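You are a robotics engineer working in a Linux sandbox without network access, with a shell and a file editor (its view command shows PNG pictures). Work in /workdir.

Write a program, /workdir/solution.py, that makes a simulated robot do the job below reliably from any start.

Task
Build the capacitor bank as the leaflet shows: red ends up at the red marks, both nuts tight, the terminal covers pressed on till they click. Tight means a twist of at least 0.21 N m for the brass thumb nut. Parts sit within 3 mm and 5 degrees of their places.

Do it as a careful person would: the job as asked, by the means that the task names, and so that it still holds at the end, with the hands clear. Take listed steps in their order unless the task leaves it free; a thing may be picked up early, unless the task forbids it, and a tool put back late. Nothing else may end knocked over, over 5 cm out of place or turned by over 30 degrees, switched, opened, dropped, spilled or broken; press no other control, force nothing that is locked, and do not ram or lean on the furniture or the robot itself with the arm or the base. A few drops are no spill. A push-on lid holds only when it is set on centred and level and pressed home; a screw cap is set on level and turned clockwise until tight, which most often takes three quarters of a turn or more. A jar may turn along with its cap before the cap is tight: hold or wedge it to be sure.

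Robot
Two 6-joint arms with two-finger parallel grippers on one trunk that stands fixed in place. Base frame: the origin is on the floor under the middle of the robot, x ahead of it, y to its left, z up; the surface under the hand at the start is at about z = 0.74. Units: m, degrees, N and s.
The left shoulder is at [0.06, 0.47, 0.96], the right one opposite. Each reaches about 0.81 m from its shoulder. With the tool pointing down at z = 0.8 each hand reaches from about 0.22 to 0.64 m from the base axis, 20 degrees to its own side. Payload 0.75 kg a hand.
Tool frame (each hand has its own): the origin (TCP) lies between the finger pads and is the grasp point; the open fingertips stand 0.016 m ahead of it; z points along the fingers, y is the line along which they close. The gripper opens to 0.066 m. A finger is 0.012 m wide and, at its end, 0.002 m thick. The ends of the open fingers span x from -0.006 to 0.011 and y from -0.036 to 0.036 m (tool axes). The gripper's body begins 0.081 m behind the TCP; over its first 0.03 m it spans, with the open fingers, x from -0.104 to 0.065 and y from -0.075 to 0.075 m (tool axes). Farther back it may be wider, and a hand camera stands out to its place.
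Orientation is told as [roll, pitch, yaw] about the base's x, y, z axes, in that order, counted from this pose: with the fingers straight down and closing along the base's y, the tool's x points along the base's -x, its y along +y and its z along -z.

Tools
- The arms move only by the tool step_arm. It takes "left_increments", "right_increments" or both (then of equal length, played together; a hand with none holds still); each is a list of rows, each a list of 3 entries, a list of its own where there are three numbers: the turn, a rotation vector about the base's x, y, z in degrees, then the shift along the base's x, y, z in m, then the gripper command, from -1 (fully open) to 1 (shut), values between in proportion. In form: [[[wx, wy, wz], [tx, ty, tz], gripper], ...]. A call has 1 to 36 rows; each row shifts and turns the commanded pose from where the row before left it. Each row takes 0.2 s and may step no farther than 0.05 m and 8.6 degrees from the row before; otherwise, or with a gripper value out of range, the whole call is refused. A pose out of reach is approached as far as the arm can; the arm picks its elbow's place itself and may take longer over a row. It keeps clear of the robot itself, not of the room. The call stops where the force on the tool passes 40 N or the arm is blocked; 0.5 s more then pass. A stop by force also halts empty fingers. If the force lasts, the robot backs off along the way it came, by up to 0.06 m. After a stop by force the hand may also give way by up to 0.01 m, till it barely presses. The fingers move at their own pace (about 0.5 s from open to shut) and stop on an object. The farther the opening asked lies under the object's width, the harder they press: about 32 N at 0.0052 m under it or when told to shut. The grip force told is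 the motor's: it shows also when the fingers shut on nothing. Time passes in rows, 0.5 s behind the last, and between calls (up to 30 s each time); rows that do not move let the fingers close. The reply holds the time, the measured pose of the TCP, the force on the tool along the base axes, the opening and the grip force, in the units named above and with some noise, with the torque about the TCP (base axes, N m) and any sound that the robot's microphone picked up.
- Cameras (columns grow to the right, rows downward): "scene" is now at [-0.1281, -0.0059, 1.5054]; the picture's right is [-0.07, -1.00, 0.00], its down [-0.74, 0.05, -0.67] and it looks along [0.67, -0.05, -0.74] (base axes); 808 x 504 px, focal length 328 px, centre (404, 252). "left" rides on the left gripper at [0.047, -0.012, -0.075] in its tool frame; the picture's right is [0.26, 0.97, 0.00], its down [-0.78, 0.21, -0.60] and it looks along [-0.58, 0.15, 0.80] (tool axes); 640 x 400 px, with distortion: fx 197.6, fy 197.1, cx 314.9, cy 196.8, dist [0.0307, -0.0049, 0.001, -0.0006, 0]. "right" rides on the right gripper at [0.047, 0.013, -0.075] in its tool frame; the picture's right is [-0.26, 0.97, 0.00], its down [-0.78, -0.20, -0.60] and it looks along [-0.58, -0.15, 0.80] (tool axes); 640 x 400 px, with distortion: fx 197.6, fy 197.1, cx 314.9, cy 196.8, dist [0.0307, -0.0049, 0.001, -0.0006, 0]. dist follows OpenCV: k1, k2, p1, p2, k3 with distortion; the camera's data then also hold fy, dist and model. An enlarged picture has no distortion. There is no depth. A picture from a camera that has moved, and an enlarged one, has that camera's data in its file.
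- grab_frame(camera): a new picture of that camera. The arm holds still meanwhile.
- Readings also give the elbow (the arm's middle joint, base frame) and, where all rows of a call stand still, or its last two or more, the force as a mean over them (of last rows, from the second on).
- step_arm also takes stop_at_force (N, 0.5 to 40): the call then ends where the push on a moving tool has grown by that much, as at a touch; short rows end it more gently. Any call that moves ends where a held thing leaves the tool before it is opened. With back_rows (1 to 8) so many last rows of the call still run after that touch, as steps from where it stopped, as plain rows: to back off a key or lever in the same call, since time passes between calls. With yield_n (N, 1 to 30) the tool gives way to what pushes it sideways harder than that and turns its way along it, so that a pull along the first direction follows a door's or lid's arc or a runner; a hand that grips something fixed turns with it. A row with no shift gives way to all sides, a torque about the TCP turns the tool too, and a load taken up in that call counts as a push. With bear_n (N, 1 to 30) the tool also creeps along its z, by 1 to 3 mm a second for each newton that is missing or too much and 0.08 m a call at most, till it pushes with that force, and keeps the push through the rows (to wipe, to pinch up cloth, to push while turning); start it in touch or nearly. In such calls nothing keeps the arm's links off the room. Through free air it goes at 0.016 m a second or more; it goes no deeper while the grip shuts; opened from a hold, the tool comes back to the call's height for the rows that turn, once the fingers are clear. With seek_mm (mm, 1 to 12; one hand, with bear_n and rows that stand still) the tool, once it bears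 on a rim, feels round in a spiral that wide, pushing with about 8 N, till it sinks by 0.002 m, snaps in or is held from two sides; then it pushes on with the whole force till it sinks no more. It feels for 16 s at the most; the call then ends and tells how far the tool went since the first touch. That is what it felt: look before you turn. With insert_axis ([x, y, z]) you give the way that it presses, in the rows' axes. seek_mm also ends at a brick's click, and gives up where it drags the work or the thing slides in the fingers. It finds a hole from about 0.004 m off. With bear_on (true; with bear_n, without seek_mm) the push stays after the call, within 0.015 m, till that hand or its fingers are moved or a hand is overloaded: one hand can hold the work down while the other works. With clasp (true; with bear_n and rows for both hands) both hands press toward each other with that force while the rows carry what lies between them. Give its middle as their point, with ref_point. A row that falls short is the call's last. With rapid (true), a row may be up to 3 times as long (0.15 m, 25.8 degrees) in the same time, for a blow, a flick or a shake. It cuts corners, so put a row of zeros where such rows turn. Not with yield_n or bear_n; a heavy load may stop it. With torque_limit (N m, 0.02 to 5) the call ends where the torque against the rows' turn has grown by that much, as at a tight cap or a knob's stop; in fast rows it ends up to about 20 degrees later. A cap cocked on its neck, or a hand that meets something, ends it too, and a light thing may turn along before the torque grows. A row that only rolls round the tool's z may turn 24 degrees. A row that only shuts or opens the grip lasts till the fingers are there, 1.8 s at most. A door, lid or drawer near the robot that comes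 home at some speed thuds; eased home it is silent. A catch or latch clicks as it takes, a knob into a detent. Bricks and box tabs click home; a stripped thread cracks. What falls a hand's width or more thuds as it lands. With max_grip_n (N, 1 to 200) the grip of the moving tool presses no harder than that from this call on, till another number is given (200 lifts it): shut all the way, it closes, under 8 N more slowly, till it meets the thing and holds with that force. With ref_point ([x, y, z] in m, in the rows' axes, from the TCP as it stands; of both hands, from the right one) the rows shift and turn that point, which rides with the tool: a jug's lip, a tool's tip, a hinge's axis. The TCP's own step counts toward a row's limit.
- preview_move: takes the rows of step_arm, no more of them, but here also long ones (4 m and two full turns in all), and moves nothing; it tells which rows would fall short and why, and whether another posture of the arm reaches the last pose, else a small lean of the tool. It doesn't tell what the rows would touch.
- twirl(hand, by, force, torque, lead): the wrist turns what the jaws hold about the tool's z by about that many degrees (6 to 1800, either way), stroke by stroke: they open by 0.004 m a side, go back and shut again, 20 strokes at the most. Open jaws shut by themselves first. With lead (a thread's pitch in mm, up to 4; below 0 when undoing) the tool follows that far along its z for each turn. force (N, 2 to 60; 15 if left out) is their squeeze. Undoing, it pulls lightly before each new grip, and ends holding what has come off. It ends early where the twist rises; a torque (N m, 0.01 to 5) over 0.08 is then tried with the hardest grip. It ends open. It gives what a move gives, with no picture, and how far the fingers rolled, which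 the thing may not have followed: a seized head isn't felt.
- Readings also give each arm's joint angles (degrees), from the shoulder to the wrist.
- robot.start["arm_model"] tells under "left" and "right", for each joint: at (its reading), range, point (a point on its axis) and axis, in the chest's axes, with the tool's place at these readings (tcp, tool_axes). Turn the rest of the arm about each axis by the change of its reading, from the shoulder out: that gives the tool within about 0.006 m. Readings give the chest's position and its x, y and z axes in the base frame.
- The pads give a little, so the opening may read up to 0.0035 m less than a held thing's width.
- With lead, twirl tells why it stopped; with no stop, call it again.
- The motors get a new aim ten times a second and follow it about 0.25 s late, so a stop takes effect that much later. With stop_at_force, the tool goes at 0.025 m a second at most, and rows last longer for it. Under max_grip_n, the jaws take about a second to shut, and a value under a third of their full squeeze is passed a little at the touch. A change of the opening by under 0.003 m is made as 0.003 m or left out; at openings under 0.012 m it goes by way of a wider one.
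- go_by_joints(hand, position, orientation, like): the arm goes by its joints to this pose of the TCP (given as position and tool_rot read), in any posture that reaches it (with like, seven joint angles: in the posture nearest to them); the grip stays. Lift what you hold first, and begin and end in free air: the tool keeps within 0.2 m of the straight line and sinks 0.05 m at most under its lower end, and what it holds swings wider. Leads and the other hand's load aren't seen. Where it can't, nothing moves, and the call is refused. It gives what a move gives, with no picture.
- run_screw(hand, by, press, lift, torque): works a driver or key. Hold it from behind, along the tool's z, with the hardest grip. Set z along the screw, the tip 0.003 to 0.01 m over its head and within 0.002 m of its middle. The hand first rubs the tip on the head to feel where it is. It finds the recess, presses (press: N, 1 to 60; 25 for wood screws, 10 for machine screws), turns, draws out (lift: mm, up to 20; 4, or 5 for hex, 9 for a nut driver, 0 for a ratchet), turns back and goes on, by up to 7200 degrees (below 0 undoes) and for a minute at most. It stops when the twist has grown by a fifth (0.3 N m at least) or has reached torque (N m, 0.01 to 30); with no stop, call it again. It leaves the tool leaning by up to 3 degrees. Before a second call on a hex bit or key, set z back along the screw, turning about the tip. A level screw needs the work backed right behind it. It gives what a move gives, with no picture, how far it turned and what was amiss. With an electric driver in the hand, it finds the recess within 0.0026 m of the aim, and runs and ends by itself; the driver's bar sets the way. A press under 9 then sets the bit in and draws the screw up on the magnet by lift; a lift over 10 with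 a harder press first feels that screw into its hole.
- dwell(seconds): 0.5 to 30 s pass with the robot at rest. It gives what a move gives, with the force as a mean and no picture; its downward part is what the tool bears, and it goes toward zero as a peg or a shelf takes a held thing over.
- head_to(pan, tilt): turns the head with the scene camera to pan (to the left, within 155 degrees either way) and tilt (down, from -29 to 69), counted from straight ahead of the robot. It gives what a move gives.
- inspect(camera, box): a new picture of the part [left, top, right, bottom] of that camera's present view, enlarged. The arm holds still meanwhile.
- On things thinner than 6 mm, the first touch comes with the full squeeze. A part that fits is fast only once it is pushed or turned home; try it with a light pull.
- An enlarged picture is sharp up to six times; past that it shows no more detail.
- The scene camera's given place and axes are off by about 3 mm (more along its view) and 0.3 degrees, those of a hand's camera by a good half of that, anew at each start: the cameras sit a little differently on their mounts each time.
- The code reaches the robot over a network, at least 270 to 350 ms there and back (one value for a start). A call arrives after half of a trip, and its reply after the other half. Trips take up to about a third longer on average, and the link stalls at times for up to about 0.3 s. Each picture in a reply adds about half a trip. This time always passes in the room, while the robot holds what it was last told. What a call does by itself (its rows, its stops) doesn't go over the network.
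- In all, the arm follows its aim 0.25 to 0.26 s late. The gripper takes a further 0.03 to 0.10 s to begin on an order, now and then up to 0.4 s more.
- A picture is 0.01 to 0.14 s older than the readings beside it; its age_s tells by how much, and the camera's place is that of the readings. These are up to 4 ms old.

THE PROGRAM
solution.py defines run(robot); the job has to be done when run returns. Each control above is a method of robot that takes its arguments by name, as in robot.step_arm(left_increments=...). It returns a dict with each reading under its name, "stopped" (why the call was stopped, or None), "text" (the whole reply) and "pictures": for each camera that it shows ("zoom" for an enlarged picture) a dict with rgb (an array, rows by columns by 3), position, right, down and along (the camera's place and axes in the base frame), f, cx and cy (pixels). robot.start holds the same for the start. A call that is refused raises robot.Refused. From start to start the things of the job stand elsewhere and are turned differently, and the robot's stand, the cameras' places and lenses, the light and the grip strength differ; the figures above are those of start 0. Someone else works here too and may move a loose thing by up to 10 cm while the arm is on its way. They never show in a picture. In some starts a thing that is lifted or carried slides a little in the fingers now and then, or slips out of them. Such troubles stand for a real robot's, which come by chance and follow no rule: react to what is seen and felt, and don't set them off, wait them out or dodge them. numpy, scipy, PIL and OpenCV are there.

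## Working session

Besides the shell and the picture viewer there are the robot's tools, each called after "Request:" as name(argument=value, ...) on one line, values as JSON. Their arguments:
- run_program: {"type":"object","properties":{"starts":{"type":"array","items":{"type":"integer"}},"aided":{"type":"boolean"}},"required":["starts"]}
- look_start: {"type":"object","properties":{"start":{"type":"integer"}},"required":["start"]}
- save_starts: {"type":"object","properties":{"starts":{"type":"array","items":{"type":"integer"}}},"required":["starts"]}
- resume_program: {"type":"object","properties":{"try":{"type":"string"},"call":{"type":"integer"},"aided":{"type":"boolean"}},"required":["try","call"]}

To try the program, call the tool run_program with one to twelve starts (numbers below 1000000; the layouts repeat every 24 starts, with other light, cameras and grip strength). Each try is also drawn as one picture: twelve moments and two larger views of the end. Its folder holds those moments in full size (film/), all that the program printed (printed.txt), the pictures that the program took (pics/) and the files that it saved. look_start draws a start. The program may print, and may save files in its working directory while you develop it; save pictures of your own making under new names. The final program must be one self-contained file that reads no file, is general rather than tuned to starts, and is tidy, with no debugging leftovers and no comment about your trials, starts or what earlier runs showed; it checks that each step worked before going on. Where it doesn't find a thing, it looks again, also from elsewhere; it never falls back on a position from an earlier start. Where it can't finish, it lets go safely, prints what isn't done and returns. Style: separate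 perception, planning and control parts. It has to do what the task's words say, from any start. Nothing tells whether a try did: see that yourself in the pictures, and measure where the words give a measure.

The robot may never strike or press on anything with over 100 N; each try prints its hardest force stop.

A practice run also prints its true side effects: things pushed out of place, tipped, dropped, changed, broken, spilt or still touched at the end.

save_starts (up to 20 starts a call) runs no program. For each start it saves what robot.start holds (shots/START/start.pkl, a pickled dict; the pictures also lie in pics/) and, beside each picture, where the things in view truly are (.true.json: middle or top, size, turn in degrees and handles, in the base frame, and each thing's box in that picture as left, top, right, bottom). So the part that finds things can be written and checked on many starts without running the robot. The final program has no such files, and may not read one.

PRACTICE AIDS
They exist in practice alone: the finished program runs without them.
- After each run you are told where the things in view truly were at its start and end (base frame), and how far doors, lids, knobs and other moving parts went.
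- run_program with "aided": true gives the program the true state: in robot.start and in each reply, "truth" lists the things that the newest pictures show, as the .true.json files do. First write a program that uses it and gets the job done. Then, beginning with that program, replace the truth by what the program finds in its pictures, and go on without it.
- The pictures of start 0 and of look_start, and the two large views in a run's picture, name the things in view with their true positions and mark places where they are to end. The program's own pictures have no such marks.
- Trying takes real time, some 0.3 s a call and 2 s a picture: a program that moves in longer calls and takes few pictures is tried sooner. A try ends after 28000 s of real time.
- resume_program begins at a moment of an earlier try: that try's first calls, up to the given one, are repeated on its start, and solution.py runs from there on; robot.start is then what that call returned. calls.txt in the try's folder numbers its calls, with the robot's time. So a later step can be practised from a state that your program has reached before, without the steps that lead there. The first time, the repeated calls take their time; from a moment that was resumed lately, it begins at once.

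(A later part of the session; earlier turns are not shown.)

```bash
cd /workdir; ls runs/046_start76 | head -60; cat runs/046_start76/notes.txt | tail -60; cat runs/046_start76/printed.txt | tail -20; cat dev/exp46.py
```

```text
c0253_bearings.pkl
c0254_cell.pkl
c0256_cell.pkl
c0262_cell.pkl
c0264_bearings.pkl
c0266_cell.pkl
c0283_cell.pkl
c0285_cell.pkl
c0287_cell.pkl
c0294_cell.pkl
c0298_cell.pkl
c0300_cell.pkl
c0302_cell.pkl
c0310_cell.pkl
c0314_cell.pkl
c0316_cell.pkl
c0318_cell.pkl
c0326_cell.pkl
c0330_bearings.pkl
c0331_cell.pkl
c0333_bearings.pkl
c0334_cell.pkl
c0350_bearings.pkl
c0351_cell.pkl
c0353_bearings.pkl
c0354_cell.pkl
c0370_bearings.pkl
c0371_cell.pkl
c0388_cell.pkl
c0390_cell.pkl
c0392_cell.pkl
c0399_cell.pkl
c0403_cell.pkl
c0405_cell.pkl
c0407_cell.pkl
c0414_cell.pkl
c0418_bearings.pkl
c0419_cell.pkl
c0421_bearings.pkl
c0422_cell.pkl
c0433_bearings.pkl
c0434_cell.pkl
c0436_bearings.pkl
c0437_cell.pkl
c0446_bearings.pkl
c0447_cell.pkl
c0449_bearings.pkl
c0450_cell.pkl
c0460_bearings.pkl
c0461_cell.pkl
c0463_bearings.pkl
c0464_cell.pkl
c0474_bearings.pkl
c0475_cell.pkl
c0477_bearings.pkl
c0478_cell.pkl
c0489_bearings.pkl
c0490_cell.pkl
c0492_bearings.pkl
c0493_cell.pkl
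[553]   line 0.01 [ 1.6 -8.1 17.6] [-1.4 -1.   0. ]
[554]   sink 3.0 [0. 0.] [-1.  -3.1 28.2 -0.  -0.6 -0.2]
[555]   sink 4.2 [0. 0.] [-1.6 -2.9 28.3  0.4 -0.8 -0.3]
[556]   tracked 1.7 [  0.89 406.59] [ 0.  0.  0.  0. -0. -0.] [426.21 -79.7  754.02]
[557] bearings left 0.27 320 [-0.9  0.5 -0.8 -0.1 -0.8 -0. ] sd [0.7 0.5 0.3 0.2 0.4 0.1]
[557]   NO BEARINGS
[558]   tracked 5 [  0.9  406.59] [0. 0. 0. 0. 0. 0.] [426.22 -79.69 754.02]
[559] sight left cell 0.83 367 [ 1.2 -2.9  0.7 -9.5 -4.  -0.2] sd [0.  0.  0.  0.1 0.1 0.6]
[559] held at [-0.2 -6.1 28.6 -9.1 -5.  -0.3] landing [0. 0. 0.]
[561] bearings left 0.27 328 [ 1.   0.3 -0.8  0.1  0.5  0. ] sd [0.7 0.4 0.3 0.2 0.4 0.1]
[561]   NO BEARINGS
[562]   tracked 5 [  0.91 405.09] [0. 0. 0. 0. 0. 0.] [426.23 -79.66 754.02]
[563] sight left cell 0.81 368 [-0.4  1.1  0.2  4.4  1.5  0.2] sd [0.  0.  0.  0.1 0.1 0.6]
[563] aim [-0.5 -1.   0. ]
[564]   line 0.01 [  4.6 -10.7  16.2] [-1.3 -1.9 -0.4]
[565]   line 0.01 [  4.  -10.1  15.8] [-0.7 -2.  -0.6]
[566]   line 0.01 [ 3.2 -8.2 16.4] [-0.9 -0.7 -0.3]
[567]   line 0.01 [ 2.6 -5.7 16.9] [-1.1 -1.4 -0.2]
[568]   line 0.01 [-1.1 -0.3 -0.8] [ 0.7 -0.4  0. ]
[569]   sink 3.0 [0. 0.] [-2.  -0.4  8.7  1.2 -0.6 -0.3]
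[570]   sink 4.2 [0. 0.] [-1.3 -0.2  8.9  0.5  0.4 -0.1]
[571]   tracked 1.7 [  0.9  406.54] [-0.1 -0.   0.  -0.  -0.   0. ] [426.16 -79.68 754.02]
[572] bearings left 0.30 347 [1.1 2.5 1.2 0.1 0.8 0. ] sd [0.5 0.5 0.3 0.2 0.4 0.1]
[572]   NO BEARINGS
[573]   tracked 5 [  0.89 406.54] [0.  0.1 0.  0.  0.  0. ] [426.17 -79.58 754.02]
[574] sight left cell 0.25 364 [-0.5  0.8  1.4 -3.7 -0.1 -0.1] sd [0.1 0.1 0.1 0.1 0.1 0.6]
[575] sight left cell 0.63 337 [  2.8  -5.5   1.8 -20.8 -11.5   0. ] sd [0.1 0.1 0.1 0.2 0.2 0.5]
[575] held at [  1.1  -7.   10.6 -20.3 -11.2  -0.4] landing [-1.98 -0.43  0.  ]
[577] bearings left 0.29 351 [-0.3  0.6 -1.  -0.4 -0.2 -0.1] sd [0.5 0.4 0.3 0.2 0.4 0.1]
[577]   NO BEARINGS
[578]   tracked 5 [  0.9  405.89] [ 0.2  0.   0.  -0.  -0.  -0. ] [426.32 -79.57 754.02]
[579] sight left cell 0.86 321 [ 0.7 -0.5  0.9 -1.3 -1.4  0.2] sd [0.  0.  0.  0.1 0.2 0.5]
[579] aim [1.25 0.   0.  ]
[580]   line 0.01 [-36.2  41.2 -15.1] [ 1.7  0.7 -0.5]
[581]   line 0.01 [-12.6  32.3  27.1] [-2.8 -2.9  1.7]
[582]   line 0.01 [-41.2  36.1 -20.1] [ 1.4  0.8 -1.3]
[583]   line 0.01 [-19.4  32.9  17.9] [-2.  -1.8  0.5]
[584]   line 0.01 [-27.7  40.  -10.1] [-0.   0.6  1. ]
[585]   sink 3.0 [0. 0.] [-27.2  37.6  -2.3   0.2  -0.9   0.8]
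[586]   tracked 1.7 [  0.89 395.17] [-0.1  0.   0.   0.   0.   0. ] [426.24 -79.53 754.02]
[587] bearings left 0.52 425 [-0.7 -0.1 -1.1 -0.1  0.1 -0.1] sd [0.1 0.2 0.2 0.1 0.1 0.1]
[588] sight left cell 0.17 220 [-1.6  3.3 -0.3 -2.6 -1.2 -0. ] sd [0.2 0.3 0.2 0.5 0.4 0.6]
[589] sight left cell 0.15 277 [-0.6  1.  -0.1  1.   0.8  0. ] sd [0.1 0.1 0.3 0.2 0.2 0.6]
[590] sight left cell 0.17 306 [ 1.6 -3.6  2.5 -0.7  0.7  0.3] sd [0.1 0.1 0.2 0.1 0.2 0.6]
[591] sight left cell 0.17 231 [-0.9  2.2 -0.3  3.5  2.1  0. ] sd [0.2 0.2 0.3 0.4 0.4 0.6]
[592] sight left cell 0.13 278 [-1.   3.   1.6 -1.7 -1.3 -0.2] sd [0.1 0.  0.2 0.2 0.3 0.5]
[593] sight left cell 0.15 321 [ 0.3  0.1  1.2 -1.4 -0.9  0.1] sd [0.1 0.1 0.2 0.3 0.4 0.5]
[593] TROUBLE the cell doesn't show in the hand
[593] ===== trouble t=1078 real=1110
[593] Traceback (most recent call last):
  File "solution.py", line 2743, in run
    try: job(robot)
         ~~~^^^^^^^
  File "solution.py", line 2751, in job
    checkpoint(B,name); B.persist(step)
                        ~~~~~~~~~^^^^^^
  File "solution.py", line 2649, in persist
    raise Trouble(str(last))
<run_path>.Trouble: the cell doesn't show in the hand

def job(robot):
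    B=restore('/workdir/runs/045_start76/state_247.pkl')
    B.rig.call('dwell',seconds=0.5)
    for a in B.rig.arms.values(): a.recall_command(); a.anchor()
    for name,step in B.steps()[4:7]:
        checkpoint(B,name); B.persist(step)
    note('===== END',f't={ROBOT.t:.0f} real={time.time()-ROBOT.t0:.0f}')
```

```bash
cd /workdir/dev; wc -l src/*; cat src/75_work.py
```

```text
    95 src/00_head.py
   181 src/10_shapes.py
    99 src/15_parts.py
   336 src/20_vision.py
   180 src/25_finder.py
   111 src/40_arm.py
    78 src/45_room.py
   345 src/50_grips.py
   274 src/60_control.py
   202 src/70_job.py
   457 src/75_work.py
   183 src/77_fasten.py
   111 src/80_main.py
  2652 total
# ======================================================================================
# Control: picking up, passing on and putting in
# ======================================================================================

def misfit(part, seat):
    """How a part lies off a pose: the shift, the slope of its length (of a plate), and its tilt."""
    tilt = angle(part.axis, seat[:3, 2])
    if part.kind in PLATES:
        slope = np.arcsin(min(size(np.cross(part.T[:3, 1], seat[:3, 1])), 1))
        return part.p - seat[:3, 3], slope, min(tilt, np.pi - tilt)
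    return part.p - seat[:3, 3], 0, tilt


def is_over(part, seat, leeway=0.0):
    return size((part.p - seat[:3, 3])[:2]) < 2.6 * MM + leeway


def is_down(part, seat, height, leeway=0.0):
    """Whether a part has come down to a height over its seat, all along and level."""
    shift, slope, tilt = misfit(part, seat)
    ends, steepest = (0.039 * np.sin(slope), 3 * DEG) if part.kind == "link" else (0, 1.1 * DEG)
    return shift[2] + ends < height + 2 * MM + leeway and tilt < 4.5 * DEG and slope < steepest


def is_threaded(part, seat, depth):
    """Whether a nut's bore has come over the tip of its post, so that it slides down when it is let go."""
    shift, _, tilt = misfit(part, seat)
    return part.kind == "nut" and size(shift[:2]) < 2.5 * MM and shift[2] + 4.3 * MM * np.sin(tilt) < depth - 0.8 * MM


class Worker(Bench):
    """The robot's skills with single parts."""

    def nearest(self, part):
        return min(self.rig.arms.values(), key=lambda arm: size(part.p - arm.chain.shoulder))

    def sight(self, camera, part, basis):
        """Finds a part near where it is believed to be. Tells the share of its edges that show, or 0."""
        view, before = self.rig.close_up(camera, part), part.T
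        case(part.kind.replace(" ", "_"), view, part, basis, self.others(part))  #DEV
        trace, _ = locate(view, [part], part, basis, self.others(part))
        if part.kind == "nut" and camera != "scene":
            trace = fit_teeth(view, part, basis, self.others(part), before)
        note("sight", camera, part.kind, "%.2f %.0f" % trace.support(), tw(twist_between(before, part.T)), "sd", tw(np.sqrt(np.diag(_))))  #DEV
        overlay(trace, "sight")  #DEV
        if not credible(trace):
            part.T = before
            return 0
        return trace.support()[0]

    def sight_whole(self, plate):
        """Finds a long plate with the scene camera, which alone sees both its ends."""
        basis = slack((1.2, 3, 1.2), (0.4, 0.4, 0.3), plate.T[:3, :3])
        return any(self.sight("scene", plate, scale * basis) for scale in (1, 3))

    def check_hold(self, arm):
        """Measures how the load sits in the fingers."""
        if abs(arm.opening - width_of(arm.load.kind)) > 5 * MM:
            raise Trouble(f"the {arm.load.kind} isn't in the hand")
        hold, swings = arm.hold, () if arm.load.kind in LONG else (20, -20, 40, -40)
        for mm, deg, swung in ((2.5, 3, 0), (5, 9, 0), *((3, 6, swung) for swung in swings)):
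            arm.hold = turned(hold, about(1, swung * DEG), Z * 0.012)
            seen = self.sight(arm.side, arm.load, slack((mm, 0.6, mm), (0.6, deg, 0.6), arm.T[:3, :3]))
            if seen:
                break
        else:
            arm.hold, arm.load.T = hold, arm.T @ hold
        if not (arm.load.kind in LONG and self.sight_whole(arm.load)) and not seen:
            raise Trouble(f"the {arm.load.kind} doesn't show in the hand")
        arm.hold = inverse(arm.T) @ arm.load.T

    def look(self, arm):
        """Measures the load against the holder. A long plate hides the holder from the hand's camera."""
        if arm.load.kind in LONG:
            self.watch_holder()
        else:
            self.take_bearings(arm)
        self.check_hold(arm)

    def feel(self, arm, goal):
        """Lets the fingertips down on a face that they should touch at a pose, to learn their true height."""
        stuck = 0
        for _ in range(12):
            before = arm.T[2, 3]
            arm.steer(shifted(goal, Z * (before - goal[2, 3] - 0.003 - 0.002 * stuck)), free=False)
            stuck = stuck + 1 if before - arm.T[2, 3] < 0.4 * MM else 0
            note("  feel", tw(twist_between(goal, arm.T)))  #DEV
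            if stuck >= 2 and before - goal[2, 3] < 0.005:
                break
        self.unsettle()
        if self.take_bearings(arm) and stuck >= 2:
            note("floor", (goal[2, 3] - arm.T[2, 3]) * 1e3, arm.calibration.errors[6:9] * 1e3)  #DEV
            arm.calibration.learn_height(arm.q, goal[2, 3] - arm.T[2, 3])

    def feel_floor(self, arm):
        """Touches the holder's floor, if the arm reaches it with ease."""
        goal = tool_pose(carry(self.holder.T, (0, 0.104 * arm.aside, TIP)), -Z, X * arm.aside)
        if strain(arm, goal) > 4:
            return
        self.travel(arm, shifted(goal, Z * 0.03), 0.012)
        self.take_bearings(arm)
        for gap in (0.012, 0.005):
            arm.steer(shifted(goal, Z * gap))
        self.feel(arm, goal)
        arm.glide(shifted(goal, Z * 0.03), free=False)

    def close_in(self, arm, part, grip, toward, doubt):
        """Brings the open fingers to a grip on a part from a direction. doubt(mm) gives the part's slack."""
        for gaps, off in (((0.018,), 4), ((0.007, 0.002, 0), 1.5)):
            if not self.sight(arm.side, part, doubt(off)):
                self.missed = part
                raise Trouble(f"the {part.kind} isn't where it was")
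            for gap in gaps:
                arm.steer(backed(part.T @ grip, gap, toward))
                note("  down", gap, tw(twist_between(backed(part.T @ grip, gap, toward), arm.T)))  #DEV
        for attempt in range(8):
            miss, leeway = arm.T[:3, 3] - (part.T @ grip)[:3, 3], (1 + 0.35 * max(attempt - 1, 0)) * MM
            if size(miss[:2]) < 1.2 * leeway and abs(miss[2]) < (1.5 if part.kind == "cell" else 0.7) * leeway:
                return
            arm.steer(part.T @ grip)
            note("  again", tw(twist_between(part.T @ grip, arm.T)))  #DEV
        raise Trouble(f"the fingers don't come to the {part.kind}")

    def grasp(self, arm, part, grip, toward, doubt):
        """Closes in on a part and grips it."""
        self.close_in(arm, part, grip, toward, doubt)
        hold = inverse(arm.T) @ part.T
        arm.set_grip(1.0)
        note("grasp", part.kind, arm.opening * 1e3, arm.force, tw(twist_between(part.T @ grip, arm.T)))  #DEV
        if abs(arm.opening - width_of(part.kind)) > 5 * MM:
            raise Trouble(f"the fingers missed the {part.kind}")
        arm.load, arm.hold = part, shifted(hold, -Y * (hold[1, 3] - inverse(grip)[1, 3]))

    def check_way_up(self, arm, part):
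        """Makes sure of the way up of a nut or a cover that may have fallen: it looks much the same either way."""
        basis = lying_slack(4, 12, 0.15, 0.2)
        share, T = self.sight(arm.side, part, basis), part.T
        if share < 0.8:
            part.T = T @ pose(Z * part.shape.bounds[1][2], UPSIDE_DOWN)
            if self.sight(arm.side, part, basis) > max(share + 0.12, 0.7):
                raise Trouble(f"the {part.kind} lies the other way up")
            part.T = T

    def pick(self, arm, part, tool):
        """Comes down on a part, grips it and lifts it."""
        self.park(self.rig.partner(arm))
        self.travel(arm, backed(tool, 0.055 if part.kind == "cell" else 0.045, Z), gape(part.kind))
        self.take_bearings(arm)
        on_table = part.p[2] < self.holder.p[2] + 0.07
        taken, placed = (sum(body.kind == part.kind for body in bodies) for bodies in (self.vacated, self.seated))
        if part.kind.endswith(("nut", "cover")) and on_table and taken > placed:
            T = part.T
            self.check_way_up(arm, part)
            tool = shifted(tool, part.p - T[:3, 3]) if abs(part.axis[2]) > 0.9 else part.T @ inverse(T) @ tool
        level = (1.2, 0.6) if part.kind == "cell" else (0.15, 0.2)   # only a cell is big enough to show its own height
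        self.grasp(arm, part, inverse(part.T) @ tool, Z,
                   lambda off: lying_slack(off, off * (1 + 2 * has_fallen(part)), *level))
        self.loose.remove(part)
        if on_table:
            self.vacated.append(Body(part.shape, part.T, part.kind))
        arm.glide(shifted(arm.T, Z * 0.035))
        self.check_hold(arm)

    def pass_on(self, giver, placer, goal):
        """Passes a cell to the other hand, on its way to the hand that puts it in at a goal."""
        taker, cell, room = self.rig.partner(giver), giver.load, self.room()
        plans = (plan_handover(giver, taker, room, grip)[1] for grip in passing_grips(taker, placer, room, goal))
        give, take = next(filter(None, plans), (None, None))
        if give is None:
            raise Trouble("no way to pass the cell on")
        grip = inverse(give @ giver.hold) @ take
        self.park(taker)
        self.travel(giver, give)
        self.travel(taker, backed(take, 0.07), WIDEST)
        self.check_hold(giver)
        taker.glide(backed(cell.T @ grip, 0.045))
        giver.load = None
        try:
            self.grasp(taker, cell, grip, None, lambda off: slack(off, (0.6 * off, 0.6 * off, 0), cell.T[:3, :3]))
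        except Trouble:
            giver.load = cell
            taker.set_grip(-1.0)
            taker.glide(backed(taker.T, 0.06), free=False)
            raise
        giver.set_grip(-1.0)
        note("passed", tw(twist_between(take, taker.T)), tw(twist_between(give, giver.T)), giver.force, taker.force)  #DEV
        giver.glide(backed(giver.T, 0.06))
        self.check_hold(taker)
        return taker

    def draw_near(self, part):
        """Pinches a part that lies too far off for a proper grip, and sets it down nearer."""
        arm = self.nearest(part)
        grip, goal = plan_drawing(arm, self.room(without=part), part)
        if goal is None:
            return
        self.park(self.rig.partner(arm))
        self.travel(arm, backed(part.T @ grip, 0.045, Z), gape(part.kind))
        twist = twist_between(part.T, goal)
        self.close_in(arm, part, grip, Z, lambda off: lying_slack(off, off, 0.15, 0.2))
        grip = inverse(part.T) @ arm.T
        arm.set_grip(1.0)
        for share, lift in ((0, 0.01), (0.5, 0.01), (1, 0.01), (1, 0.004), (1, 0)):
            arm.glide(shifted(nudged(part.T, share * twist), Z * lift) @ grip, free=lift > 0)
            note("  draw", arm.opening * 1e3, arm.force, tw(twist_between(shifted(nudged(part.T, share * twist), Z * lift) @ grip, arm.T)), arm.q / DEG)  #DEV
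        part.T = nudged(part.T, twist)
        arm.set_grip(grip_command(gape(part.kind)))
        arm.glide(backed(arm.T, 0.045, Z))

    def take(self, kind, plans):
        """Picks up the handiest loose part of a kind. plans(part) gives the ways to do so: cost, arm and tool pose."""
        options = [(*plan, part) for part in self.loose if part.kind == kind for plan in plans(part)]
        if not options:
            raise Trouble(f"no {kind} is in sight")
        cost, arm, tool, part = min(options, key=lambda option: option[0])
        note("take", cost, arm.side, part.p)  #DEV
        if cost == np.inf:
            if kind not in PLATES and size(part.p - self.nearest(part).chain.shoulder) > 0.68:
                self.draw_near(part)
            raise Trouble(f"no {kind} can be gripped")
        self.pick(arm, part, tool)
        return arm

    def fetch_cell(self, place):
        """Gets a cell into the hand that best reaches its place, held by the end to be on top. Gives that arm."""
        goal, arms = self.holder.T @ place.T, self.rig.arms.values()
        costs = {arm: placing_grips(arm, self.room(), goal)[0][0] + 2 * (arm is self.rig.left) for arm in arms}
        placer, helper = sorted(arms, key=costs.get)

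        def plans(cell):
            cost, *plan = plan_cell(placer, helper, self.room(without=cell), cell, goal)
            return [(cost - 1000 * self.over_holder(cell), *plan)]   # a cell that has fallen there is in the way

        arm = self.rig.laden or self.take("cell", plans)
        for passes in range(7):
            bearable = 4 if arm is helper else 12 + 10 * passes
            if arm.hold[2, 2] * goal[2, 2] < -0.7 and self.stance(arm, place, self.room())[0] < bearable:
                return arm
            arm = self.pass_on(arm, placer, goal)
        raise Trouble("the cell can't be held as it has to be")

    def carrying(self, arm, part, place):
        """The cost of taking a part to a place with one hand, and the tool's pose to pick it up."""
        return plan_carry(arm, self.room(without=part), part, self.holder.T @ place.T, place.depth + 0.02)

    def stand_up(self, kind):
        """Stands the fallen parts of a kind on their bases again, by quarter turns."""
        def plans(part):
            for arm in self.rig.arms.values() if has_fallen(part) else ():
                cost, tool = best_stance(arm, self.room(without=part), grips_on_fallen(part), gape(kind), 0.045)
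                yield cost, arm, tool

        for _ in range(6):
            if self.rig.laden or not any(has_fallen(part) for part in self.loose if part.kind == kind):
                return
            self.lay_down(self.take(kind, plans))
        raise Trouble(f"the {kind} doesn't stand up")

    def fetch(self, place, rank):
        """Gets a part for a place into a hand that reaches it, if need be by way of a shelf. Gives that arm.

        Of like parts it prefers that with the place's rank from the left, so that none is left too far from its place.
        """
        kind, targets = place.kind, {}
        for arm in self.rig.arms.values():
            targets[arm] = [(0, place)]
            for shelf in shelves(kind):
                shelved = Body(SHAPES[kind], self.holder.T @ shelf.T, kind)
                targets[arm].append((2 + self.carrying(self.rig.partner(arm), shelved, place)[0], shelf))

        def plans(part):
            off_rank = abs(sum(other.kind == kind and other.p[1] > part.p[1] for other in self.loose) - rank)
            for arm in targets:
                cost, target = cheapest(targets[arm], lambda target: self.carrying(arm, part, target)[0])
                yield cost + (arm is self.rig.left) + 3 * off_rank, arm, target and self.carrying(arm, part, target)[1]

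        self.stand_up(kind)
        arm = self.rig.laden or self.take(kind, plans)
        _, target = cheapest(targets[arm], lambda target: 1.5 * self.stance(arm, target, self.room())[0])
        if target is None:
            self.lay_down(arm)
            raise Trouble(f"the {kind} can't be put in as it was held")
        if target is place:
            return arm
        self.put(arm, target)
        self.seated.remove(target.part)
        self.loose.append(target.part)
        target.part.T = pose((*target.part.p[:2], self.seat_for(target)[2, 3]))
        return self.take(kind, lambda part: plans(part) if part is target.part else ())

    def lay_down(self, arm):
        """Lays the load where a part lay before."""
        part, goal = arm.load, plan_laying(arm, self.room(arm), self.vacated)
        if goal is None:
            raise Trouble(f"there is no room to lay down the {part.kind}")
        self.travel(arm, shifted(goal, Z * 0.04))
        self.take_bearings(arm)
        self.line_up(arm, goal @ arm.hold, 0.008)
        self.sink(arm, goal @ arm.hold, -0.002, -0.002)
        self.let_go(arm)
        part.T = settled(part)
        self.loose.append(part)

    def bring(self, arm, goal, free=True):
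        """Steers the load to a pose. Tells how far its guides then are from their places, seen from above."""
        arm.steer(goal @ inverse(arm.hold), guides(arm.load), free)
        return guides(arm.load) - carry(goal @ inverse(arm.load.T), guides(arm.load))

    def line_up(self, arm, seat, gap):
        """Brings the load right over its seat."""
        for _ in range(5):
            miss = self.bring(arm, shifted(seat, Z * gap))
            note("  line", gap, (miss * 1e3).round(1).ravel(), tw(twist_between(seat, arm.load.T))[3:])  #DEV
            if np.abs(miss[:, :2]).max() < 0.7 * MM and miss[:, 2].min() < 1.5 * MM:
                break

    def sink(self, arm, seat, floor, rim=np.inf):
        """Lets the load down to a height over its seat, or till it sinks no more.

        Below a rim it gives way to its guides. Tells how far beside the seat it first met something.
        """
        press, aside, landing = 0.003, np.zeros(3), None
        while press < 0.007:
            height = arm.load.p[2] - seat[2, 3]
            if height < floor:
                break
            goal = shifted(seat, aside + Z * max(height - press, -0.003))
            miss = self.bring(arm, goal, free=False).mean(0) * (1, 1, 0)
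            sunk = height - (arm.load.p[2] - seat[2, 3])
            note("  sink", round(press * 1e3, 1), (aside[:2] * 1e3).round(1), tw(twist_between(seat, arm.load.T)))  #DEV
            if landing is None and height - sunk < rim + 3 * MM:
                landing = miss + aside
            if sunk > 0.6 * MM:
                press = 0.003
            elif height - sunk < 1.2 * MM or (height - sunk > rim and press > 0.004):
                break
            else:
                press, aside = press + 0.0012, aside + 0.7 * miss * (height - sunk < rim)
        return np.zeros(3) if landing is None else landing

    def seat_for(self, place):
        """The pose for a place's part, shifted by the play of the parts that it is slipped over."""
        goal = self.holder.T @ place.T
        plays = [carry(under.part.T @ inverse(under.part.seat), goal[:3, 3]) - goal[:3, 3] + under.part.seat[:3, 3]
                 - carry(self.holder.T, under.T[:3, 3]) for under in place.over]
        return shifted(goal, np.mean(plays, 0) * (1, 1, 0)) if plays else goal

    def stance(self, arm, place, room):
        """The cost of putting the load in a place as it is held, and the tool's pose for that."""
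        return best_stance(arm, room, stances(place.kind, self.seat_for(place), inverse(arm.hold)),
                           width_of(place.kind) + 0.006, place.depth + 0.02)

    def hover(self, arm, place):
        """Carries the load to just above its guides. Gives its pose in the seat."""
        self.park(self.rig.partner(arm))
        _, tool = self.stance(arm, place, self.room(arm))
        if tool is None:
            raise Trouble(f"no way to put in the {place.name}")
        seat = tool @ arm.hold
        self.travel(arm, shifted(tool, Z * (place.depth + 0.025)))
        for gap in (0.012, 0.005):
            self.look(arm)
            seat = pose(self.seat_for(place)[:3, 3], seat[:3, :3])
            if angle(tool[:3, 2], (seat @ inverse(arm.hold))[:3, 2]) > 8 * DEG:
                raise Trouble(f"the {place.kind} has turned in the fingers")
            self.bring(arm, shifted(seat, Z * (place.depth + gap)))
        return seat

    def insert(self, arm, place, seat):
        """Lets the load down till it rests. Where it catches on a rim, it is lifted and tried a little aside."""
        landings = []
        leeway = MM if place.kind == "link" else place.leeway   # the cradles may stop the fingers with a link just in
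        for attempt in range(10):
            seat, aside = pose(self.seat_for(place)[:3, 3], seat[:3, :3]), next_aim(landings)
            note("aim", aside * 1e3)  #DEV
            self.line_up(arm, shifted(seat, aside), place.depth + 0.002)
            for floor in ([place.depth - 0.01] if place.depth - place.rest > 0.02 else []) + [place.rest - 0.002]:
                landing = aside + self.sink(arm, shifted(seat, aside), floor, place.depth - 0.002)
                self.unsettle(0.7)
                self.look(arm)
                note("held at", tw(twist_between(seat, arm.load.T)), "landing", landing * 1e3)  #DEV
                if not (is_down(arm.load, seat, max(floor, place.rest), leeway + 0.1 * MM * attempt)
                        or is_threaded(arm.load, seat, place.depth)):
                    break
            else:
                return
            landings.append(landing)
            arm.glide(shifted(arm.T, Z * (place.depth + 0.007 + seat[2, 3] - arm.load.p[2])), free=False)
            self.look(arm)
        raise Trouble(f"the {place.name} doesn't go in")

    def let_go(self, arm):
        """Opens the fingers a little, and less where that wedges them, and draws them away."""
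        arm.relax()
        part, arm.load = arm.load, None
        clear = backed(arm.T, 0.048 if part.kind == "cell" else 0.035, Z)
        for spare in (0.007, 0.001, 0.007):
            arm.set_grip(grip_command(width_of(part.kind) + spare))
            arm.glide(clear)
            if size(clear[:3, 3] - arm.T[:3, 3]) < 0.02:
                return
        raise Trouble(f"the fingers don't come clear of the {part.kind}")

    def sits(self, arm, place, part, seat, leeway):
        """Tells whether a part that was let go sits in its place."""
        if not (part.kind in LONG and self.sight_whole(part)) \
                and not any(self.sight(camera, part, slack(1.5, 1.5)) for camera in (arm.side, "scene")):
            raise Trouble(f"the {place.name} doesn't show in its place")
        seat = pose(self.seat_for(place)[:3, 3], seat[:3, :3])
        note("seated at", misfit(part, seat)[0] * 1e3, round(misfit(part, seat)[2] / DEG, 1))  #DEV
        return is_over(part, seat, leeway) and is_down(part, seat, place.rest, 0.5 * MM + leeway)

    def look_in(self, place):
        """Looks whether a lost part lies at its place. One that doesn't sit right there counts as loose."""
        seat = shifted(self.seat_for(place), Z * place.rest)
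        part, lever = Body(SHAPES[place.kind], seat, place.kind), 3 if place.kind in LONG else 0.7
        if not any(self.sight("scene", part, slack(off, off / lever)) > 0.7 for off in (1.5, 5)):
            return
        if is_over(part, seat) and is_down(part, seat, 0):
            place.part, part.seat = part, seat
        (self.seated if place.part else self.loose).append(part)

    def check_standing(self, place):
        """Looks whether a cell has stayed upright as the hand went away."""
        view, cell = self.rig.close_up("scene", self.holder), Body(place.part.shape, place.part.T)
        trace, _ = locate(view, [cell], cell, slack(1.5, 1), self.others(place.part))
        share, in_sight = trace.support()
        note("standing", round(share, 2), round(in_sight)); overlay(trace, "standing")  #DEV
        if share < 0.35 and in_sight > 60:
            self.seated.remove(place.part)
            place.part = None
            raise Trouble(f"{place.name} has fallen over")

    def put(self, arm, place, make_fast=None):
        """Puts the load in its place. If it then doesn't sit right, it is taken again."""
        part = arm.load
        for attempt in range(3):
            seat = self.hover(arm, place)
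            self.rig.heard = ""
            self.insert(arm, place, seat)
            if make_fast:
                make_fast(arm)
            self.let_go(arm)
            self.unsettle(0.7)
            part.seat = pose(self.seat_for(place)[:3, 3] + Z * place.rest, seat[:3, :3])
            self.seated.append(part)
            try:
                self.take_bearings(arm)
                if self.sits(arm, place, part, seat, place.leeway + 0.4 * MM * attempt):
                    place.part = part
                    return
            finally:
                if place.part is None:
                    self.seated.remove(part)
            self.grasp(arm, part, inverse(arm.hold), Z, lambda off: slack(off / 2, off / 2))
            arm.glide(shifted(arm.T, Z * (place.depth + 0.01)), free=False)
        raise Trouble(f"the {place.name} doesn't sit right")
```

```bash
cd /workdir; head -120 runs/046_start76/notes.txt | cut -c1-200; ls runs/046_start76 | grep -v pkl | head -40
```

```text
[250] ===== cell 1 t=424 real=2
[251] standing 0.93 265
[251] ===== cell 2 t=424 real=3
[251] take 3.5664310326060495 left [0.49 0.28 0.79]
[252] travel left 2 [ 1.2  0.5 -0.6  0.2  0.   0. ] q [-23.87  21.52  98.57  -1.76  47.47  17.92]
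[253] bearings left 0.87 176 [-0.1 -1.2  0.3  0.1  0.1 -0. ] sd [0.3 0.5 0.5 0.1 0.1 0.1]
[254] sight left cell 0.85 398 [-0.3  0.3  0.2 -0.1  0.2 -0.2] sd [0.  0.  0.1 0.  0.  3.9]
[255]   down 0.018 [-0.6  0.1  1.2  0.3 -0.2 -0.1]
[256] sight left cell 0.90 387 [-0.1  0.1  0.2  0.  -0.  -0. ] sd [0.  0.  0.  0.  0.  1.5]
[257]   down 0.007 [0.  0.  0.7 0.4 0.1 0.1]
[258]   down 0.002 [-0.  -0.4  0.6  0.3  0.2  0. ]
[259]   down 0 [ 0.5 -0.5  0.1  0.3  0.2 -0. ]
[260] grasp cell 44.8 [-9.2  4.1  4. ] [ 0.7 -0.3 -0.   0.2  0.2  0. ]
[262] sight left cell 0.93 366 [-0.2 -0.4  0.1  0.2 -0.1 -0. ] sd [0.  0.  0.  0.  0.  0.6]
[263] travel left 3 [-0.4 -3.6  0.8 -0.5  0.   0.2] q [-52.48  46.55  56.46  -0.49  63.92  11.63]
[264] bearings left 0.31 287 [ 0.2 -1.  -1.1  0.7  0.   0. ] sd [0.6 0.7 0.4 0.3 0.3 0.1]
[264]   NO BEARINGS
[265]   tracked 5 [  0.9  425.76] [-0.  -0.1  0.  -0.  -0.  -0. ] [426.04 -80.24 754.02]
[266] sight left cell 0.83 365 [ 1.7 -3.2 -4.7 -8.  -4.3  0. ] sd [0.  0.  0.  0.1 0.1 0.6]
[266] TROUBLE the cell has turned in the fingers
[266] ===== trouble t=450 real=38
[270] travel right 1 [ 0.8  1.7  0.4  0.1  0.1 -0.1] q [-37.59 -26.37 111.75   3.84  95.58 -37.8 ]
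[272] travel left 1 [-0.6  3.   2.8  0.1  0.1  0.2] q [  9.13 -32.54 115.68   2.86  99.12  12.28]
[280]   tracked 4 [  0.89 358.87] [ 0.1  0.1  0.   0.   0.  -0. ] [426.13 -80.16 754.02]
[280]   still bar 0.97 [ 0.59 -0.09  0.76]
[280]   still spacer 0.97 [ 0.51 -0.09  0.76]
[280]   still cell 0.79 [0.61 0.19 0.76]
[280]   still cell 0.8 [0.29 0.08 0.76]
[280]   still cell 0.78 [0.59 0.29 0.76]
[280]   still cell 0.69 [0.41 0.28 0.79]
[280]   still link 0.94 [ 0.31 -0.18  0.76]
[280]   still link 0.89 [ 0.32 -0.08  0.76]
[280]   still red terminal 0.91 [ 0.41 -0.33  0.74]
[280]   still white terminal 0.91 [ 0.54 -0.34  0.74]
[280]   still nut 0.94 [ 0.4  -0.45  0.74]
[280]   still nut 0.95 [ 0.34 -0.31  0.74]
[280]   still red cover 0.98 [ 0.36 -0.39  0.74]
[280]   still black cover 1.0 [ 0.35 -0.48  0.74]
[281] travel left 2 [ 0.2  1.7 -8.3  1.5  0.5  0.2] q [ -52.11   35.71  105.74 -126.1    58.8   -42.51]
[282] travel right 2 [ 1.6 -0.5  0.4 -0.2 -0.8 -0.5] q [ 18.92  24.17 139.35 113.52  84.87  12.99]
[283] sight left cell 0.90 367 [ 0.  -0.  -0.1  0.1  0.  -0. ] sd [0.  0.  0.  0.  0.6 0. ]
[285] sight right cell 0.97 390 [-1.3 -0.1 -0.6 -0.2  0.  -0.2] sd [0. 0. 0. 0. 0. 0.]
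[286]   down 0.018 [ 0.2 -0.8 -1.2 -0.4 -0.1 -0.2]
[287] sight right cell 0.95 393 [-0.3 -0.1 -0.   0.1 -0.  -0. ] sd [0. 0. 0. 0. 0. 0.]
[288]   down 0.007 [ 1.  -2.3 -0.1 -0.6  0.2 -0.2]
[289]   down 0.002 [ 0.8 -0.4 -0.4 -0.3  0.  -0.2]
[290]   down 0 [-0.9 -0.2  0.2 -0.1  0.1 -0.1]
[291] grasp cell 45.1 [-0.5 -3.4 -0.8] [-0.7 -0.   0.3 -0.   0.1 -0.3]
[292] passed [ -3.2   1.5 -11.3   1.4   0.7  -0.4] [-0.9  1.2 -9.4  1.3  0.7 -0.1] [-1.1  2.4  3.5] [-0.4 -1.9  0.1]
[294] sight right cell 0.93 377 [-0.4 -0.2 -0.3  0.   0.   0.2] sd [0.  0.  0.  0.  0.6 0. ]
[295] travel left 2 [ 0.   0.6 -0.3 -0.3 -0.1 -0. ] q [  8.85 -32.65 116.35   2.42  98.45  12.21]
[296] travel right 3 [-2.3 -1.3 -2.4 -0.4  0.4  0.4] q [54.55 27.79 97.71 52.36 29.7  15.78]
[297] travel left 2 [-0.   0.1 -0.3  0.1  0.3  0.1] q [-41.48  12.12 122.66 -77.47  39.11 -63.12]
[298] sight right cell 0.87 375 [ 0.  -0.  -0.  -0.  -0.1 -0.1] sd [0.  0.  0.  0.  0.4 0.5]
[300] sight left cell 0.97 155 [ 1.1  0.8  0.5 -0.1  0.2  0.2] sd [0.  0.1 0.2 0.1 0.  0. ]
[301]   down 0.018 [-1.7  1.2  0.4  0.1 -0.1  0.2]
[302] sight left cell 0.95 135 [-0.3  0.  -0.7  0.2  0.   0. ] sd [0.  0.1 0.3 0.1 0.  0. ]
[303]   down 0.007 [-0.5  2.1 -0.5  0.2  0.1  0. ]
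[304]   down 0.002 [ 0.5  0.6 -1.6 -0.4 -0.6  0.8]
[305]   down 0 [-1.   0.7 -1.4 -0.9 -0.4  0.7]
[306]   again [-0.9  0.3 -1.4 -1.  -0.5  0.8]
[307] grasp cell 45.1 [-1.1  2.3 -0.1] [-0.4  0.4 -1.5 -0.9 -0.5  0.8]
[308] passed [-2.5 -2.1 -7.6 -1.6  0.2  1.2] [-3.1 -2.9 -7.6 -0.8  0.9  0.1] [-0.4 -2.3  1.7] [-1.8  2.8 -0.2]
[310] sight left cell 0.93 269 [ 0.5  0.  -1.1 -0.1  0.   0. ] sd [0.  0.  0.1 0.  0.4 0.5]
[311] travel right 2 [-1.5  0.3 -0.1  0.  -0.3  0.2] q [-38.41 -26.77 112.14   3.99  95.28 -38.93]
[312] travel left 3 [-1.4  3.7 -5.3  0.9  0.3  0.3] q [-73.56  38.57  79.26  38.87  39.12 -11.85]
[313] travel right 1 [-1.5 -0.  -0.6 -0.2  0.2  0.2] q [ 23.65  16.34 122.78  77.65  61.43 113.59]
[314] sight left cell 0.86 271 [ 0.4 -0.3 -0.5  0.   0.   0. ] sd [0.  0.  0.  0.  0.5 0.2]
[316] sight right cell 0.90 373 [-0.1 -0.2 -1.   0.  -0.  -0.1] sd [0. 0. 0. 0. 0. 0.]
[317]   down 0.018 [ 0.6 -0.5 -0.   0.4 -0.7 -1.1]
[318] sight right cell 0.92 364 [-0.1 -0.  -0.3  0.  -0.  -0. ] sd [0. 0. 0. 0. 0. 0.]
[319]   down 0.007 [ 0.9 -0.3  1.2  0.1 -0.1 -0.2]
[320]   down 0.002 [ 1.   0.4  1.8  0.5 -0.5 -0.4]
[321]   down 0 [-0.1 -1.4  0.3 -0.4 -0.3 -0.4]
[322]   again [-0.8  0.2 -0.8  0.3 -0.1 -0.2]
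[323] grasp cell 44.8 [-3.6 -2.7  5.3] [-0.6  0.2 -0.9  0.3 -0.1 -0.2]
[324] passed [ -3.    3.9 -13.4   1.7   0.5  -0.1] [ -2.6   4.6 -10.9   1.3   0.5   0.3] [ 0.6 -2.7  2.1] [-3.7 -2.5  3.1]
[326] sight right cell 0.94 370 [-0.5  0.8 -0.3  0.1 -0.  -0. ] sd [0.  0.  0.  0.  0.5 0.2]
[327] travel left 2 [ 0.3 -0.   0.8 -0.   0.1 -0.4] q [  8.28 -32.51 116.04   2.75  98.75  12.1 ]
[329] travel right 2 [ 0.   2.7 11.   0.9 -0.4  0.1] q [ 50.24  43.21  60.88   6.25  61.19 -11.4 ]
[330] bearings right 0.88 134 [ 1.   0.2  0.2 -0.   0.3 -0.1] sd [0.8 0.5 0.4 0.2 0.4 0.1]
[331] sight right cell 0.92 374 [-0.3 -0.8  0.  -2.8  1.2  0. ] sd [0.  0.  0.  0.  0.  0.6]
[333] bearings right 0.75 152 [-0.4 -0.3 -0.1  0.1  0.   0. ] sd [0.7 0.4 0.3 0.2 0.3 0.1]
[334] sight right cell 0.92 367 [-1.4 -2.2  0.9 -6.3  4.  -0.1] sd [0.  0.  0.  0.  0.1 0.6]
[334] TROUBLE the cell has turned in the fingers
[334] ===== trouble t=615 real=210
[338] travel right 1 [ 2.3 -1.7 -1.2 -0.1  0.3  0.2] q [-37.86 -25.77 111.58   3.54  95.21 -38.41]
[340] travel left 1 [-1.8  0.5 -0.4 -0.2  0.5  0.1] q [  8.68 -32.61 116.33   2.63  99.01  11.98]
[348]   tracked 4 [  0.88 358.86] [ 0.  0.  0. -0. -0. -0.] [426.14 -80.15 754.02]
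[348]   still bar 0.97 [ 0.59 -0.09  0.76]
[348]   still spacer 0.97 [ 0.51 -0.09  0.76]
[348]   still cell 0.78 [0.61 0.19 0.76]
[348]   still cell 0.75 [0.29 0.08 0.76]
[348]   still cell 0.77 [0.59 0.29 0.76]
[348]   still cell 0.67 [0.41 0.28 0.79]
[348]   still link 0.95 [ 0.31 -0.18  0.76]
[348]   still link 0.91 [ 0.32 -0.08  0.76]
[348]   still red terminal 0.92 [ 0.41 -0.33  0.74]
[348]   still white terminal 0.91 [ 0.54 -0.34  0.74]
[348]   still nut 0.95 [ 0.4  -0.45  0.74]
[348]   still nut 0.96 [ 0.34 -0.31  0.74]
[348]   still red cover 0.98 [ 0.36 -0.39  0.74]
[348]   still black cover 1.0 [ 0.35 -0.48  0.74]
[349] travel right 1 [ 7.5 -6.1  0.6 -0.3 -0.2 -0.9] q [ 48.73  37.65  75.68   8.79  42.88 -14.11]
[350] bearings right 0.80 139 [-0.2  0.1 -0.3  0.2 -0.3  0.1] sd [0.6 0.3 0.3 0.2 0.3 0.1]
[351] sight right cell 0.88 342 [-0.5 -1.   0.1 -3.3  1.5  0. ] sd [0.  0.  0.  0.  0.  0.6]
[353] bearings right 0.61 131 [-0.9 -0.4 -0.   0.2 -0.3  0. ] sd [0.7 0.4 0.4 0.2 0.3 0.1]
[354] sight right cell 0.96 316 [-1.3 -2.3  0.7 -7.5  4.3  0.1] sd [0.  0.  0.  0.1 0.1 0.6]
[354] TROUBLE the cell has turned in the fingers
[354] ===== trouble t=655 real=271
[358] travel right 1 [ 4.4 -1.5  0.2  0.2 -0.5  0.7] q [-38.07 -25.72 111.23   4.27  95.13 -39.08]
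[360] travel left 1 [-0.4  0.   1.1  0.2  0.1 -0.3] q [  8.14 -32.63 116.05   2.94  98.85  11.79]
[368]   tracked 4 [  0.88 358.86] [ 0.  0.  0. -0. -0.  0.] [426.14 -80.11 754.02]
[368]   still bar 0.96 [ 0.59 -0.09  0.76]
[368]   still spacer 0.97 [ 0.51 -0.09  0.76]
[368]   still cell 0.78 [0.61 0.19 0.76]
[368]   still cell 0.72 [0.29 0.08 0.76]
[368]   still cell 0.78 [0.59 0.29 0.76]
[368]   still cell 0.65 [0.41 0.28 0.79]
[368]   still link 0.94 [ 0.31 -0.18  0.76]
calls.txt
film
film.png
notes.txt
o0251_standing.jpg
o0253_bearings.jpg
o0254_sight.jpg
o0256_sight.jpg
o0262_sight.jpg
o0264_bearings.jpg
o0265_track.jpg
o0266_sight.jpg
o0280_survey.jpg
o0280_track.jpg
o0283_sight.jpg
o0285_sight.jpg
o0287_sight.jpg
o0294_sight.jpg
o0298_sight.jpg
o0300_sight.jpg
o0302_sight.jpg
o0310_sight.jpg
o0314_sight.jpg
o0316_sight.jpg
o0318_sight.jpg
o0326_sight.jpg
o0330_bearings.jpg
o0331_sight.jpg
o0333_bearings.jpg
o0334_sight.jpg
o0348_survey.jpg
o0348_track.jpg
o0350_bearings.jpg
o0351_sight.jpg
o0353_bearings.jpg
o0354_sight.jpg
o0368_survey.jpg
o0368_track.jpg
o0370_bearings.jpg
o0371_sight.jpg
```

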